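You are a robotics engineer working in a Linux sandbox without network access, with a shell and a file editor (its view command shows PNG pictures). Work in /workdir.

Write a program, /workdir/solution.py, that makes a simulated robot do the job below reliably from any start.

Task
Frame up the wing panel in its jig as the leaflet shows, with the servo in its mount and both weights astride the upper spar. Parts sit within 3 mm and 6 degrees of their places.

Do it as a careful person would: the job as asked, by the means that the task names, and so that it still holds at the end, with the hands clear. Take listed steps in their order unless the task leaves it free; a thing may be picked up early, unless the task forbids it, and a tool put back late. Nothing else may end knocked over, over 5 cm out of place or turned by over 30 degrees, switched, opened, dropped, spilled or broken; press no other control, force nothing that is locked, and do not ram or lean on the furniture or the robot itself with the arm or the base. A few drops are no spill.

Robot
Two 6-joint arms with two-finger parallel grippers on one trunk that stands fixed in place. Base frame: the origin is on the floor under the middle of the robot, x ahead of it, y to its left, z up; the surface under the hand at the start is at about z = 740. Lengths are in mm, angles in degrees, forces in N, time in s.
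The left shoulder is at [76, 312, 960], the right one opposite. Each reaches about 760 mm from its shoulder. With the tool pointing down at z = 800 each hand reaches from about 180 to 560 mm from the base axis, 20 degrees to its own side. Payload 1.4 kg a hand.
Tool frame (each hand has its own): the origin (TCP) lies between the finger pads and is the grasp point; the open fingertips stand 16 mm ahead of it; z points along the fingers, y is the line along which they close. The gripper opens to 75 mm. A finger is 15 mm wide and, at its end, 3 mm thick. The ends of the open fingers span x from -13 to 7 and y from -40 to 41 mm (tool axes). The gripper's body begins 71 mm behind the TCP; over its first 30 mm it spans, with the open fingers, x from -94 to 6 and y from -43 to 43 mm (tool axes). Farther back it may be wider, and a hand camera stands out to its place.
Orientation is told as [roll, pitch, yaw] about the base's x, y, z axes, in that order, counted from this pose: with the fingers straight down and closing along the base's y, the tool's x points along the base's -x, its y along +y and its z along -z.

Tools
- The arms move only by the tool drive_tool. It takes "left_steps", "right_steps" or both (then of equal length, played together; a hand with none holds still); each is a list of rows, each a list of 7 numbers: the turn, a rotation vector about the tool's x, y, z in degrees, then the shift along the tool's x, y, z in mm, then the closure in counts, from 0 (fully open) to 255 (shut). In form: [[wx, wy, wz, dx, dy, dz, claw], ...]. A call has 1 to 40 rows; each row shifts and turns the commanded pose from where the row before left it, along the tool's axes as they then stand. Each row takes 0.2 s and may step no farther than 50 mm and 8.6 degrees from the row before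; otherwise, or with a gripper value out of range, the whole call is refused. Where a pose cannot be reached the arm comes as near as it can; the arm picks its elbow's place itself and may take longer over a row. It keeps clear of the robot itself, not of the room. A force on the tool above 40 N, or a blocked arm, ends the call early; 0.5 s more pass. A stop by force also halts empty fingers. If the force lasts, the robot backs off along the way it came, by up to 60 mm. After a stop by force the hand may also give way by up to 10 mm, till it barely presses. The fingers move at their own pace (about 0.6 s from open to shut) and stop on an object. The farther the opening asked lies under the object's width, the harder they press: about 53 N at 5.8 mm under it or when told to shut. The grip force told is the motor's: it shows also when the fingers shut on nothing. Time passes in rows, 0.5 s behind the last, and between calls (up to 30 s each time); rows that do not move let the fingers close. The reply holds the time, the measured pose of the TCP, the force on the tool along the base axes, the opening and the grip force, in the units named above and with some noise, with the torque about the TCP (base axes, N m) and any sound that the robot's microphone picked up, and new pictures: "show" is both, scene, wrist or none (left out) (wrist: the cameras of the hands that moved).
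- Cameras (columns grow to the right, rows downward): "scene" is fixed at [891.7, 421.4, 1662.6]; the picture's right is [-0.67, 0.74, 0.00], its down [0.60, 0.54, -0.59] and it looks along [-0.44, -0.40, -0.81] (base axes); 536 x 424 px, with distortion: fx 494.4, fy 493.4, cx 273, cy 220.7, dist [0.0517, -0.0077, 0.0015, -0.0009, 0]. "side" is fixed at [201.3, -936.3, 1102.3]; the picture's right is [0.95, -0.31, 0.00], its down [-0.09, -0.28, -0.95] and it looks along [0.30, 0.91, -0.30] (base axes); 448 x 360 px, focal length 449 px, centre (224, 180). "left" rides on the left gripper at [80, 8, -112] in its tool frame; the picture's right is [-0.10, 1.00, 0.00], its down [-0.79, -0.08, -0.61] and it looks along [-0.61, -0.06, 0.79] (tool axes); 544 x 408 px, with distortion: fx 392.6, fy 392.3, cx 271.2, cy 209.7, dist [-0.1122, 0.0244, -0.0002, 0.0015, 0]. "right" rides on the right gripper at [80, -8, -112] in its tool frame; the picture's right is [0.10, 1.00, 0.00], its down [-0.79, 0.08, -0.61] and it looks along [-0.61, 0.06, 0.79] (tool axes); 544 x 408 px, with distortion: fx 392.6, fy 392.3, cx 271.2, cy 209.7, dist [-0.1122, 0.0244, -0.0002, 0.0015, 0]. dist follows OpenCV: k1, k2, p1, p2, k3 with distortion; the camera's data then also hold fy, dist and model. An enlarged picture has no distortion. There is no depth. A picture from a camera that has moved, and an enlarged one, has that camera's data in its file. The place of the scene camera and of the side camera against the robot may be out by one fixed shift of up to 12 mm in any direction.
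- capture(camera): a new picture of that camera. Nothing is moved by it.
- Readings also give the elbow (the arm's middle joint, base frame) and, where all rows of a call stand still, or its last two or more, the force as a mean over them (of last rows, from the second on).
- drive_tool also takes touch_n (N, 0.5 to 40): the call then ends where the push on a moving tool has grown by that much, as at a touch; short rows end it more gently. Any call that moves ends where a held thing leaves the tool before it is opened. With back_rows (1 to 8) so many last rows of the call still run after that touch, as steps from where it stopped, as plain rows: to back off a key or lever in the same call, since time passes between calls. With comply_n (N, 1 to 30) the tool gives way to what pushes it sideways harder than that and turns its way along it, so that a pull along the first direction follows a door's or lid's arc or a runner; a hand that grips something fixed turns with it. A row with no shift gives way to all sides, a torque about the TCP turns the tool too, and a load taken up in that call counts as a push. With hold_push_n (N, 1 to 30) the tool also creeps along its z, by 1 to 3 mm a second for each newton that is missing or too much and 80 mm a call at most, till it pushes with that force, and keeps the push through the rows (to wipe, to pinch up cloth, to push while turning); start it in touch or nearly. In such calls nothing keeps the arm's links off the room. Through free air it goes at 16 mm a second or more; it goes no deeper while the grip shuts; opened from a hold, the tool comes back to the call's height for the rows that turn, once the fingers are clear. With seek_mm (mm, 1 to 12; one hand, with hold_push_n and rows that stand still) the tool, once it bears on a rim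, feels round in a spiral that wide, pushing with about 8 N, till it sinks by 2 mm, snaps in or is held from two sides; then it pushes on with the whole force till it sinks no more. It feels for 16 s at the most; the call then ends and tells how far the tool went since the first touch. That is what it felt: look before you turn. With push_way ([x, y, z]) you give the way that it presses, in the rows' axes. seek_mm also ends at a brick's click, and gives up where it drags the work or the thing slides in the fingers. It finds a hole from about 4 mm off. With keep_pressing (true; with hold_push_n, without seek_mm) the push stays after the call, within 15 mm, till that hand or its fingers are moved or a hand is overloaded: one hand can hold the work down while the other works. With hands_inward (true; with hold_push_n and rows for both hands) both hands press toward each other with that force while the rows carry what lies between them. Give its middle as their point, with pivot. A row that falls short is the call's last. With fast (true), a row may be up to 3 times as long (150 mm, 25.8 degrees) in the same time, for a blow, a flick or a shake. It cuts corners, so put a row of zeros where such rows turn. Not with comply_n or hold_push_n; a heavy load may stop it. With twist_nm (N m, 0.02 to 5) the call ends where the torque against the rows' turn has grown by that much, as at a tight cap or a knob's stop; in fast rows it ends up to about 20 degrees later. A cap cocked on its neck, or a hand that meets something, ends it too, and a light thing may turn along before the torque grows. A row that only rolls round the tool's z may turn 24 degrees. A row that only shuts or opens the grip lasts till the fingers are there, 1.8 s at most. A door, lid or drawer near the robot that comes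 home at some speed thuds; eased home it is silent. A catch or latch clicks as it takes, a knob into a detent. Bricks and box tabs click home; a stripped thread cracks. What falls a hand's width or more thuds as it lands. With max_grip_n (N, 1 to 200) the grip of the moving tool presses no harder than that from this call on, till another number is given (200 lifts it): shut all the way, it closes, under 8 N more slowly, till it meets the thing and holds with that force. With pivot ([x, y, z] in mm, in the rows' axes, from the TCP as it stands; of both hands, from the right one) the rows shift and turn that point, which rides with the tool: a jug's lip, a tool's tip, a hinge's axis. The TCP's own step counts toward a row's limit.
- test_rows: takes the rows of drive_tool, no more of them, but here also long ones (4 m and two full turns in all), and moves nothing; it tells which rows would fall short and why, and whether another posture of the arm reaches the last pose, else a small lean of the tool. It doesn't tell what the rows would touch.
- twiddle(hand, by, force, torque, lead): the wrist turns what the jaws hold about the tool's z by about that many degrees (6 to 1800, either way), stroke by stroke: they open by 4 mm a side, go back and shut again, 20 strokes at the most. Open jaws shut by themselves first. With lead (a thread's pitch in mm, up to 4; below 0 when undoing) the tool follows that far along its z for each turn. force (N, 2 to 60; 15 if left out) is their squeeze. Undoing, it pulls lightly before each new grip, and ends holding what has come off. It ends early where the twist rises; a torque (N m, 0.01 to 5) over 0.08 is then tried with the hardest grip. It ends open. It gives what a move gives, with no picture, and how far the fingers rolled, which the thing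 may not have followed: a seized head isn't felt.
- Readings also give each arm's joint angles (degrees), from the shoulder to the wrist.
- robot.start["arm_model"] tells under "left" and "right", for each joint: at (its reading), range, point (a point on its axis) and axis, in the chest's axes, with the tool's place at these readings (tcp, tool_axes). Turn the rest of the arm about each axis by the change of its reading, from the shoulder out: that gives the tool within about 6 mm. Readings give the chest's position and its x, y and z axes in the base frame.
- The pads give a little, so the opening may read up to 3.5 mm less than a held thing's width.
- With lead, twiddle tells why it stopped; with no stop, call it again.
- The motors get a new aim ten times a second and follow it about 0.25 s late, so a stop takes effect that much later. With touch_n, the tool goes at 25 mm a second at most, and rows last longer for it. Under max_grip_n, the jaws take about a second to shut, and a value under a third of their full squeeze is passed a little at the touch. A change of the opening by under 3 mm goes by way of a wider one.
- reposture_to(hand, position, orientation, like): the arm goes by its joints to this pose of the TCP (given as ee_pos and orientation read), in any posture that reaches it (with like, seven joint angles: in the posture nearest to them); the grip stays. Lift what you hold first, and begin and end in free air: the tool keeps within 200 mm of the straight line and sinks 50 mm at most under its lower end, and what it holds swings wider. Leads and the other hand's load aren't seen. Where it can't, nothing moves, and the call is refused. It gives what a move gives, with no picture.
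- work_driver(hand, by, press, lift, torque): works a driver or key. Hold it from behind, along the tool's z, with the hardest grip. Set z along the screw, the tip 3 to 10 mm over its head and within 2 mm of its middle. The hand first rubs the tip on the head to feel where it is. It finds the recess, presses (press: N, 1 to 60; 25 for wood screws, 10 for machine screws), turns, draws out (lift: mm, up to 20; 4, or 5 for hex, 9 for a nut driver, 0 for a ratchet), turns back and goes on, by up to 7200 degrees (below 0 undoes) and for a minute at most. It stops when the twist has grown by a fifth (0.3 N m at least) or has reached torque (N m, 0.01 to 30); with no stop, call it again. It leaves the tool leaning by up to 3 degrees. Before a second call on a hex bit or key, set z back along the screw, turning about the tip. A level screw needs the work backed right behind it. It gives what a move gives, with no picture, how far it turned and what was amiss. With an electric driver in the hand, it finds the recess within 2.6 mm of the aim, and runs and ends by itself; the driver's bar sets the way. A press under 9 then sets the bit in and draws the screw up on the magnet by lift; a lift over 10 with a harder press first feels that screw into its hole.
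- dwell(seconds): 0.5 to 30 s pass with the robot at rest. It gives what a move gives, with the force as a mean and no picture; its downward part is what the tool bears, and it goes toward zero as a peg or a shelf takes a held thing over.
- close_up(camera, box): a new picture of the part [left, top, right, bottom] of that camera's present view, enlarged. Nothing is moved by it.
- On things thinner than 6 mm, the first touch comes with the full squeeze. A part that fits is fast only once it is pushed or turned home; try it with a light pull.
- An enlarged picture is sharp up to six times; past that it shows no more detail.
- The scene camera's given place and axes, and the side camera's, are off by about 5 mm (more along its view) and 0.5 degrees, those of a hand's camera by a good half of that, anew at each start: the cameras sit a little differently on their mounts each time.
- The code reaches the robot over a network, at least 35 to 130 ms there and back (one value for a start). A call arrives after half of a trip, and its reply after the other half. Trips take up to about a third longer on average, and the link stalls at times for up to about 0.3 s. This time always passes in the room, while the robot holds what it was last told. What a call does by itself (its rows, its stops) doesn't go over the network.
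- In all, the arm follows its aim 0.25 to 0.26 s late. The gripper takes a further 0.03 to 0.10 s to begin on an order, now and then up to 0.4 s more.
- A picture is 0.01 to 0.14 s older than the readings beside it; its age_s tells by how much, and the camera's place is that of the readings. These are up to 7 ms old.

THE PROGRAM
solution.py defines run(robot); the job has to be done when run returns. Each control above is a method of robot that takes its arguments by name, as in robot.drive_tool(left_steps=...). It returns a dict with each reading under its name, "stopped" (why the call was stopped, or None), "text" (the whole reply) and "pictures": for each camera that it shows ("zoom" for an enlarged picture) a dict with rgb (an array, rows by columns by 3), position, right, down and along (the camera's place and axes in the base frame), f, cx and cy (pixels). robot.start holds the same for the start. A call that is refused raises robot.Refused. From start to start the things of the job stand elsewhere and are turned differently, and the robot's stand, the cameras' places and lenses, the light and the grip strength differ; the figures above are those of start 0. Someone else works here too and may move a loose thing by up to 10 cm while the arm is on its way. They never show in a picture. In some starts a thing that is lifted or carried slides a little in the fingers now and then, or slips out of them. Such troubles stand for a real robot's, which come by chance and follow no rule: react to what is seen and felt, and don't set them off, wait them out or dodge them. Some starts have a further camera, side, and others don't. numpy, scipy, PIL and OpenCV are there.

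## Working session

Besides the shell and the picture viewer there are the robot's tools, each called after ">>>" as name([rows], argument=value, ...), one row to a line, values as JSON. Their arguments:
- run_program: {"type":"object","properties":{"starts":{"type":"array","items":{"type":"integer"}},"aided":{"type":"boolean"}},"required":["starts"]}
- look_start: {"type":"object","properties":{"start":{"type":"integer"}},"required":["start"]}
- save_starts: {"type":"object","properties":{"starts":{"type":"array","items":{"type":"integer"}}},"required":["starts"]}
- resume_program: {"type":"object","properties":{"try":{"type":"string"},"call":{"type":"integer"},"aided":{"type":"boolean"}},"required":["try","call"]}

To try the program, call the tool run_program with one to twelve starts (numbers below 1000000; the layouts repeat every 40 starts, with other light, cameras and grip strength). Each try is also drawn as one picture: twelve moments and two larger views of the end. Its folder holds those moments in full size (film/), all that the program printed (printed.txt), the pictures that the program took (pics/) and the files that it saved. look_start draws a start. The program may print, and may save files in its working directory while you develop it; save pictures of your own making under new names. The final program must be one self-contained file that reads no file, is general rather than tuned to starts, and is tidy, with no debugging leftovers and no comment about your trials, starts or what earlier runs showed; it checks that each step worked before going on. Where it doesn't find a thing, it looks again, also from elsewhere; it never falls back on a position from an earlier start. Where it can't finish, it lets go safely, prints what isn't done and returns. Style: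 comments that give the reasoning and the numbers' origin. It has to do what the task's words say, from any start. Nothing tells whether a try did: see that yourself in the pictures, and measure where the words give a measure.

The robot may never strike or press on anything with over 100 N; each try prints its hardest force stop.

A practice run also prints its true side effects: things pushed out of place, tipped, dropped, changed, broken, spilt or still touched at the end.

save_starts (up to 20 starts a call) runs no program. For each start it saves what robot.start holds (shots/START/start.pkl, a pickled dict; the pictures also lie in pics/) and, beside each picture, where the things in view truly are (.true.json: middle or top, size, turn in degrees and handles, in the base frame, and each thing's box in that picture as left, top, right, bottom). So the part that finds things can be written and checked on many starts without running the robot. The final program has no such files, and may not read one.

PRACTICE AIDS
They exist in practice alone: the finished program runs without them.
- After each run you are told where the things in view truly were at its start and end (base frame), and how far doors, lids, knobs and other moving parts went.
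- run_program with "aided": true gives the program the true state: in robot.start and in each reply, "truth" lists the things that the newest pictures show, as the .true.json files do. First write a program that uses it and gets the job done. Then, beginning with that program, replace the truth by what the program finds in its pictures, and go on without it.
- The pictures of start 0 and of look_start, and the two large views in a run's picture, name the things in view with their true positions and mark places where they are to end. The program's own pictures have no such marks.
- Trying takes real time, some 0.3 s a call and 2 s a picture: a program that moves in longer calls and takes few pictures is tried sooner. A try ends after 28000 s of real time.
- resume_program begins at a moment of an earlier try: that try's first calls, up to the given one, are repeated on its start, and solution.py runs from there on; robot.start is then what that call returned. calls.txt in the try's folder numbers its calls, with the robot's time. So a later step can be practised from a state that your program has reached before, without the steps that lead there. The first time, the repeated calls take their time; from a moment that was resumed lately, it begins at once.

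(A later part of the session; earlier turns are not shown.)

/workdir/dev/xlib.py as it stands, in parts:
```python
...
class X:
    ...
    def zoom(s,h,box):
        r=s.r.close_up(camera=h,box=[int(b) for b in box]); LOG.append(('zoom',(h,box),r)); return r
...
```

>>> run_program(starts=[312,313,314,315])

```text
start 312: the program ran to its end; ended at 1413 s after 664 calls; force stops 0; side effects: none; picture: runs/044_start312/film.png
truly, at the start (base frame, mm): brown root rib middle [552.0, 247.0, 766.0], turned -90.0 degrees; brown root rib middle [552.0, 387.0, 766.0], turned -90.0 degrees; balsa rib middle [552.0, 415.0, 766.0], turned -90.0 degrees; balsa rib middle [552.0, 191.0, 766.0], turned -90.0 degrees; orange servo rib middle [552.0, 331.0, 766.0], turned -90.0 degrees; orange servo rib middle [552.0, 219.0, 766.0], turned -90.0 degrees; balsa rib middle [552.0, 303.0, 766.0], turned -90.0 degrees; balsa rib middle [552.0, 359.0, 766.0], turned -90.0 degrees; balsa rib middle [552.0, 275.0, 766.0], turned -90.0 degrees; spruce spar middle [482.0, -232.0, 768.0], turned 0.0 degrees; spruce spar middle [482.0, -306.0, 768.0], turned 0.0 degrees; carbon spar middle [482.0, -269.0, 767.0], turned 0.0 degrees; carbon spar middle [482.0, -343.0, 767.0], turned 0.0 degrees; leading edge strip middle [482.0, -380.0, 770.0], turned 0.0 degrees; trailing edge strip middle [482.0, -424.0, 768.0], turned 0.0 degrees; servo mount middle [355.0, -47.0, 757.0], turned 123.0 degrees
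truly, at the end (base frame, mm): brown root rib middle [516.0, 142.0, 780.0], turned -90.0 degrees; brown root rib middle [516.0, 104.0, 780.0], turned -90.0 degrees; balsa rib middle [516.0, 66.0, 780.0], turned -90.0 degrees; balsa rib middle [516.0, -162.0, 780.0], turned -90.0 degrees; orange servo rib middle [516.0, -10.0, 780.0], turned -90.0 degrees; orange servo rib middle [516.0, -48.0, 780.0], turned -90.0 degrees; balsa rib middle [516.0, -86.0, 780.0], turned -90.0 degrees; balsa rib middle [516.0, 28.0, 780.0], turned -90.0 degrees; balsa rib middle [516.0, -124.0, 780.0], turned -90.0 degrees; spruce spar middle [492.0, -11.0, 770.0], turned 90.0 degrees; spruce spar middle [491.0, -10.0, 790.0], turned 90.0 degrees; carbon spar middle [461.0, -10.0, 786.0], turned 90.0 degrees; carbon spar middle [548.0, -10.0, 783.0], turned 90.0 degrees; leading edge strip middle [435.0, -11.0, 772.0], turned -90.0 degrees; trailing edge strip middle [606.0, -10.0, 770.0], turned -90.0 degrees; servo mount middle [522.0, -28.0, 781.0], turned 90.0 degrees
The panel is framed up.

start 313: the program ran to its end; ended at 999 s after 518 calls; force stops 1, the hardest at 40 N; side effects: none; picture: runs/044_start313/film.png
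truly, at the start (base frame, mm): brown root rib middle [552.0, 247.0, 766.0], turned -90.0 degrees; brown root rib middle [552.0, 387.0, 766.0], turned -90.0 degrees; balsa rib middle [552.0, 415.0, 766.0], turned -90.0 degrees; balsa rib middle [552.0, 191.0, 766.0], turned -90.0 degrees; orange servo rib middle [552.0, 331.0, 766.0], turned -90.0 degrees; orange servo rib middle [552.0, 219.0, 766.0], turned -90.0 degrees; balsa rib middle [552.0, 303.0, 766.0], turned -90.0 degrees; balsa rib middle [552.0, 359.0, 766.0], turned -90.0 degrees; balsa rib middle [552.0, 275.0, 766.0], turned -90.0 degrees; spruce spar middle [482.0, -232.0, 768.0], turned 0.0 degrees; spruce spar middle [482.0, -306.0, 768.0], turned 0.0 degrees; carbon spar middle [482.0, -269.0, 767.0], turned 0.0 degrees; carbon spar middle [482.0, -343.0, 767.0], turned 0.0 degrees; leading edge strip middle [482.0, -380.0, 770.0], turned 0.0 degrees; trailing edge strip middle [482.0, -424.0, 768.0], turned 0.0 degrees; servo mount middle [325.0, 160.0, 757.0], turned -88.0 degrees
truly, at the end (base frame, mm): brown root rib middle [517.0, 142.0, 780.0], turned -90.0 degrees; brown root rib middle [517.0, 104.0, 780.0], turned -90.0 degrees; balsa rib middle [517.0, 66.0, 780.0], turned -90.0 degrees; balsa rib middle [518.0, -162.0, 780.0], turned -90.0 degrees; orange servo rib middle [518.0, -9.0, 780.0], turned -90.0 degrees; orange servo rib middle [518.0, -48.0, 780.0], turned -90.0 degrees; balsa rib middle [517.0, -86.0, 780.0], turned -90.0 degrees; balsa rib middle [517.0, 28.0, 780.0], turned -90.0 degrees; balsa rib middle [518.0, -124.0, 780.0], turned -90.0 degrees; spruce spar middle [492.0, -10.0, 770.0], turned 90.0 degrees; spruce spar middle [492.0, -9.0, 790.0], turned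 90.0 degrees; carbon spar middle [463.0, -9.0, 786.0], turned 90.0 degrees; carbon spar middle [549.0, -9.0, 783.0], turned 90.0 degrees; leading edge strip middle [435.0, -9.0, 772.0], turned -90.0 degrees; trailing edge strip middle [606.0, -9.0, 770.0], turned -90.0 degrees; servo mount middle [523.0, -28.0, 781.0], turned -90.0 degrees
The panel is framed up.

start 314: the program ran to its end; ended at 1026 s after 551 calls; force stops 0; side effects: none; picture: runs/044_start314/film.png
truly, at the start (base frame, mm): brown root rib middle [452.0, 197.0, 766.0], turned -90.0 degrees; brown root rib middle [452.0, 337.0, 766.0], turned -90.0 degrees; balsa rib middle [452.0, 365.0, 766.0], turned -90.0 degrees; balsa rib middle [452.0, 141.0, 766.0], turned -90.0 degrees; orange servo rib middle [452.0, 281.0, 766.0], turned -90.0 degrees; orange servo rib middle [452.0, 169.0, 766.0], turned -90.0 degrees; balsa rib middle [452.0, 253.0, 766.0], turned -90.0 degrees; balsa rib middle [452.0, 309.0, 766.0], turned -90.0 degrees; balsa rib middle [452.0, 225.0, 766.0], turned -90.0 degrees; spruce spar middle [382.0, -282.0, 768.0], turned 0.0 degrees; spruce spar middle [382.0, -356.0, 768.0], turned 0.0 degrees; carbon spar middle [382.0, -319.0, 767.0], turned 0.0 degrees; carbon spar middle [382.0, -393.0, 767.0], turned 0.0 degrees; leading edge strip middle [382.0, -430.0, 770.0], turned 0.0 degrees; trailing edge strip middle [382.0, -474.0, 768.0], turned 0.0 degrees; servo mount middle [209.0, 126.0, 754.0], turned -56.0 degrees
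truly, at the end (base frame, mm): brown root rib middle [417.0, 92.0, 780.0], turned -90.0 degrees; brown root rib middle [417.0, 54.0, 780.0], turned -90.0 degrees; balsa rib middle [417.0, 16.0, 780.0], turned -90.0 degrees; balsa rib middle [416.0, -212.0, 780.0], turned -90.0 degrees; orange servo rib middle [416.0, -60.0, 780.0], turned -90.0 degrees; orange servo rib middle [416.0, -98.0, 780.0], turned -90.0 degrees; balsa rib middle [416.0, -136.0, 780.0], turned -90.0 degrees; balsa rib middle [417.0, -22.0, 780.0], turned -90.0 degrees; balsa rib middle [416.0, -174.0, 780.0], turned -90.0 degrees; spruce spar middle [392.0, -61.0, 770.0], turned 90.0 degrees; spruce spar middle [392.0, -59.0, 790.0], turned 90.0 degrees; carbon spar middle [361.0, -59.0, 786.0], turned 90.0 degrees; carbon spar middle [448.0, -59.0, 783.0], turned 90.0 degrees; leading edge strip middle [335.0, -60.0, 772.0], turned -90.0 degrees; trailing edge strip middle [505.0, -60.0, 770.0], turned -90.0 degrees; servo mount middle [422.0, -78.0, 781.0], turned -90.0 degrees
The panel is framed up.

start 315: the program ran to its end; ended at 1005 s after 493 calls; force stops 0; side effects: none; picture: runs/044_start315/film.png
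truly, at the start (base frame, mm): brown root rib middle [502.0, 297.0, 766.0], turned -90.0 degrees; brown root rib middle [502.0, 437.0, 766.0], turned -90.0 degrees; balsa rib middle [502.0, 465.0, 766.0], turned -90.0 degrees; balsa rib middle [502.0, 241.0, 766.0], turned -90.0 degrees; orange servo rib middle [502.0, 381.0, 766.0], turned -90.0 degrees; orange servo rib middle [502.0, 269.0, 766.0], turned -90.0 degrees; balsa rib middle [502.0, 353.0, 766.0], turned -90.0 degrees; balsa rib middle [502.0, 409.0, 766.0], turned -90.0 degrees; balsa rib middle [502.0, 325.0, 766.0], turned -90.0 degrees; spruce spar middle [432.0, -182.0, 768.0], turned 0.0 degrees; spruce spar middle [432.0, -256.0, 768.0], turned 0.0 degrees; carbon spar middle [432.0, -219.0, 767.0], turned 0.0 degrees; carbon spar middle [432.0, -293.0, 767.0], turned 0.0 degrees; leading edge strip middle [432.0, -330.0, 770.0], turned 0.0 degrees; trailing edge strip middle [432.0, -374.0, 768.0], turned 0.0 degrees; servo mount middle [279.0, 275.0, 757.0], turned -4.0 degrees
truly, at the end (base frame, mm): brown root rib middle [466.0, 192.0, 780.0], turned -90.0 degrees; brown root rib middle [466.0, 154.0, 780.0], turned -90.0 degrees; balsa rib middle [466.0, 116.0, 780.0], turned -90.0 degrees; balsa rib middle [467.0, -112.0, 780.0], turned -90.0 degrees; orange servo rib middle [467.0, 40.0, 780.0], turned -90.0 degrees; orange servo rib middle [467.0, 2.0, 780.0], turned -90.0 degrees; balsa rib middle [467.0, -36.0, 780.0], turned -90.0 degrees; balsa rib middle [467.0, 78.0, 780.0], turned -90.0 degrees; balsa rib middle [467.0, -74.0, 780.0], turned -90.0 degrees; spruce spar middle [442.0, 40.0, 770.0], turned 90.0 degrees; spruce spar middle [441.0, 40.0, 790.0], turned 90.0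 degrees; carbon spar middle [412.0, 39.0, 786.0], turned 90.0 degrees; carbon spar middle [499.0, 39.0, 783.0], turned 90.0 degrees; leading edge strip middle [385.0, 41.0, 772.0], turned -90.0 degrees; trailing edge strip middle [556.0, 40.0, 770.0], turned -90.0 degrees; servo mount middle [472.0, 21.0, 781.0], turned 90.0 degrees
The panel is framed up.
```

```bash
cd /workdir && cat > dev/endsheet.py <<'E'
import cv2, glob, numpy as np, sys
def sheet(runs,out):
    rows=[]
    for r in runs:
        fs=sorted(glob.glob(f'runs/{r}/pics/*zoom.png'),key=lambda f:int(f.split('/')[-1].split('_')[0]))[-4:]
        ims=[cv2.resize(cv2.imread(f),(400,300),interpolation=cv2.INTER_AREA) for f in fs]
        for im,f in zip(ims,fs): cv2.putText(im,r[-3:]+' #'+f.split('/')[-1].split('_')[0],(5,18),0,.6,(255,0,255),2)
        rows.append(np.hstack(ims))
    cv2.imwrite(out,np.vstack(rows))
sheet(['043_start306','043_start307','043_start308','043_start309','043_start311'],'pics/end_a.png')
sheet(['044_start312','044_start313','044_start314','044_start315'],'pics/end_b.png')
sheet(['043_start%d'%k for k in range(300,305)],'pics/end_c.png')
E
python3 dev/endsheet.py; grep -v "drive_tool$\|close_up$\|test_rows$" runs/044_start313/calls.txt | head; cat runs/044_start313/printed.txt; ls runs/044_start313 runs/044_start313/film; cmp solution.py dev/final_044.py && echo same; grep -n -i "trial\|start [0-9]\|debug\|TODO\|earlier run" solution.py
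```

```text
The panel is framed up.
runs/044_start313:
calls.txt
film
film.png
pics
printed.txt
solution.py

runs/044_start313/film:
00_0s.png
01_39s.png
02_67s.png
03_112s.png
04_173s.png
05_219s.png
06_315s.png
07_396s.png
08_566s.png
09_783s.png
10_872s.png
11_999s.png
same
```

View /workdir/pics/end_a.png

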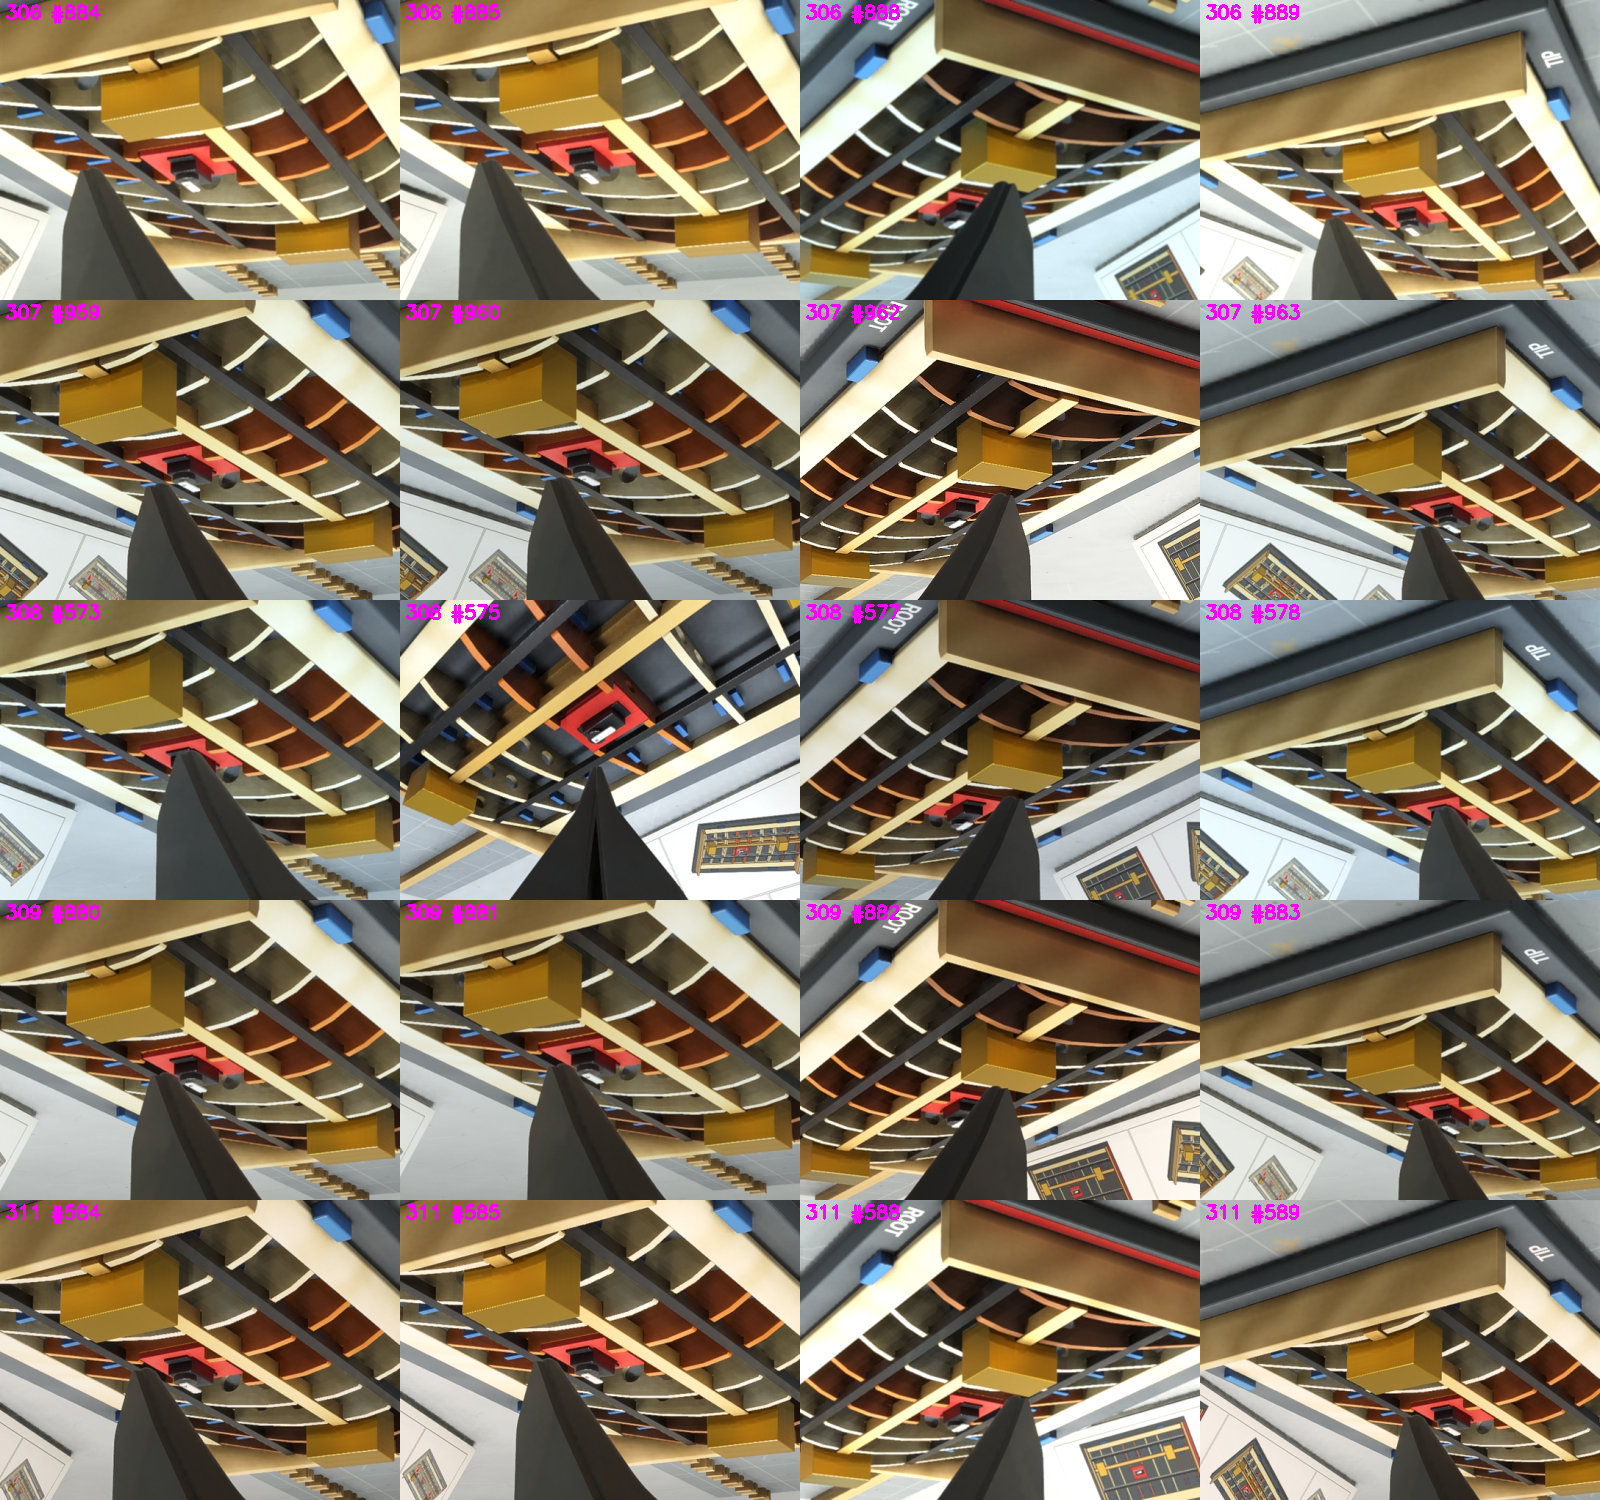

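View /workdir/pics/end_b.png

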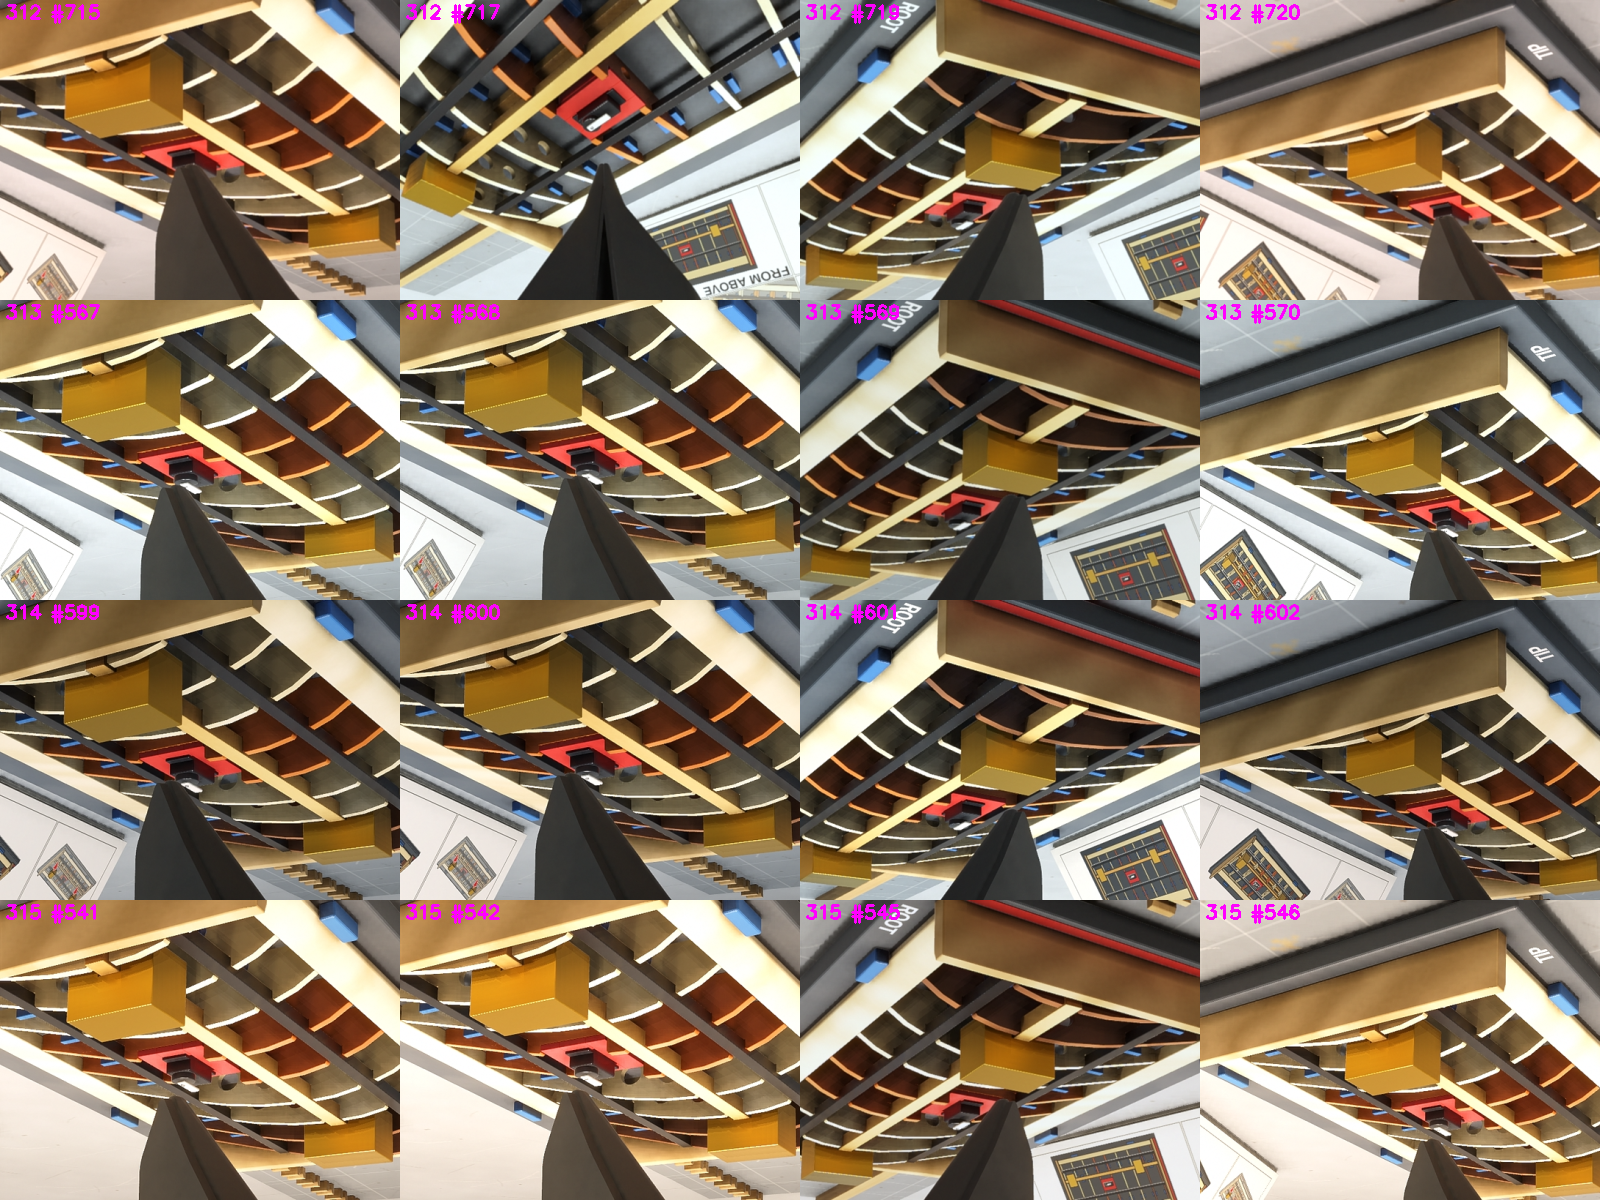

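View /workdir/pics/end_c.png

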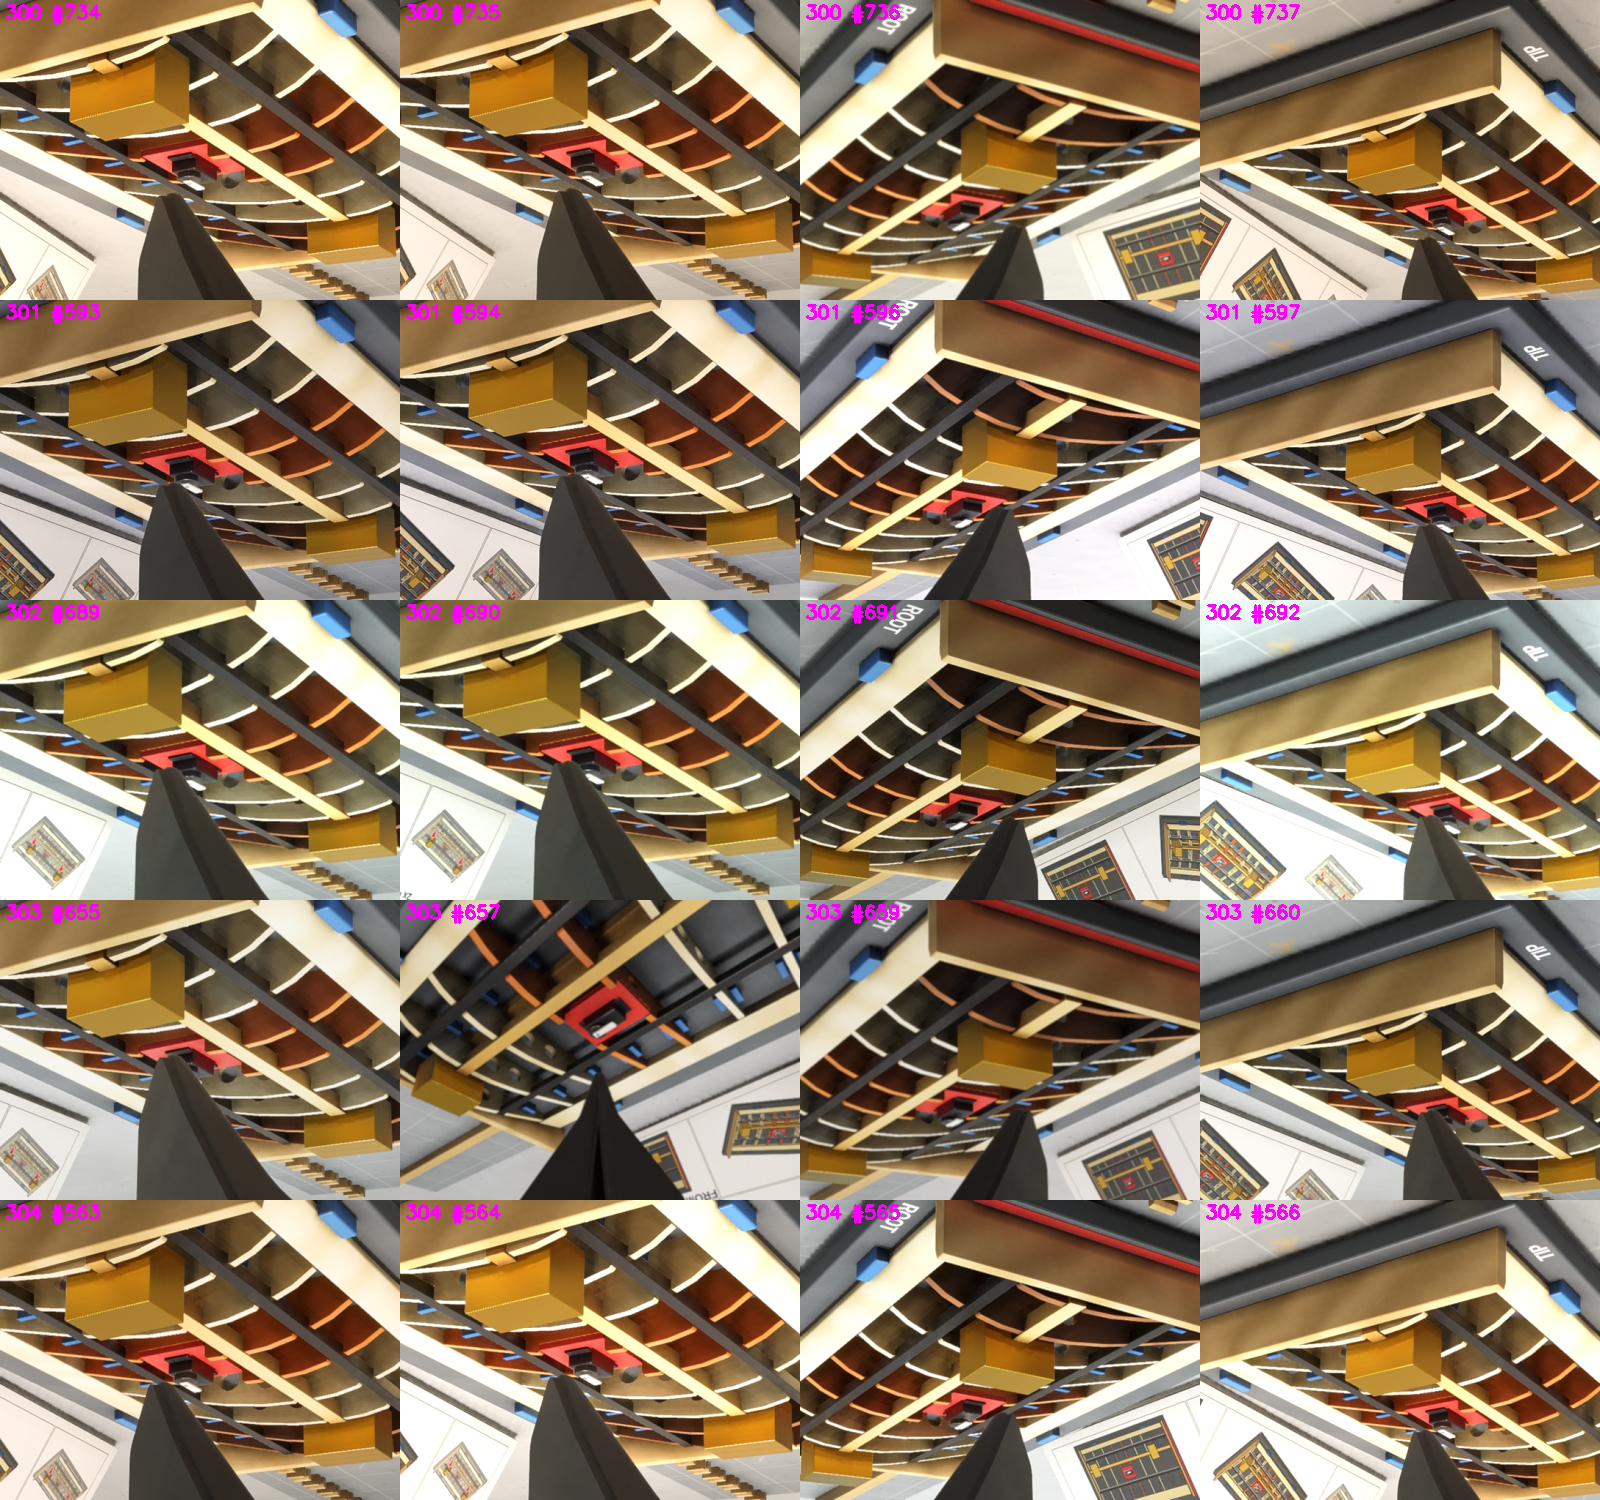

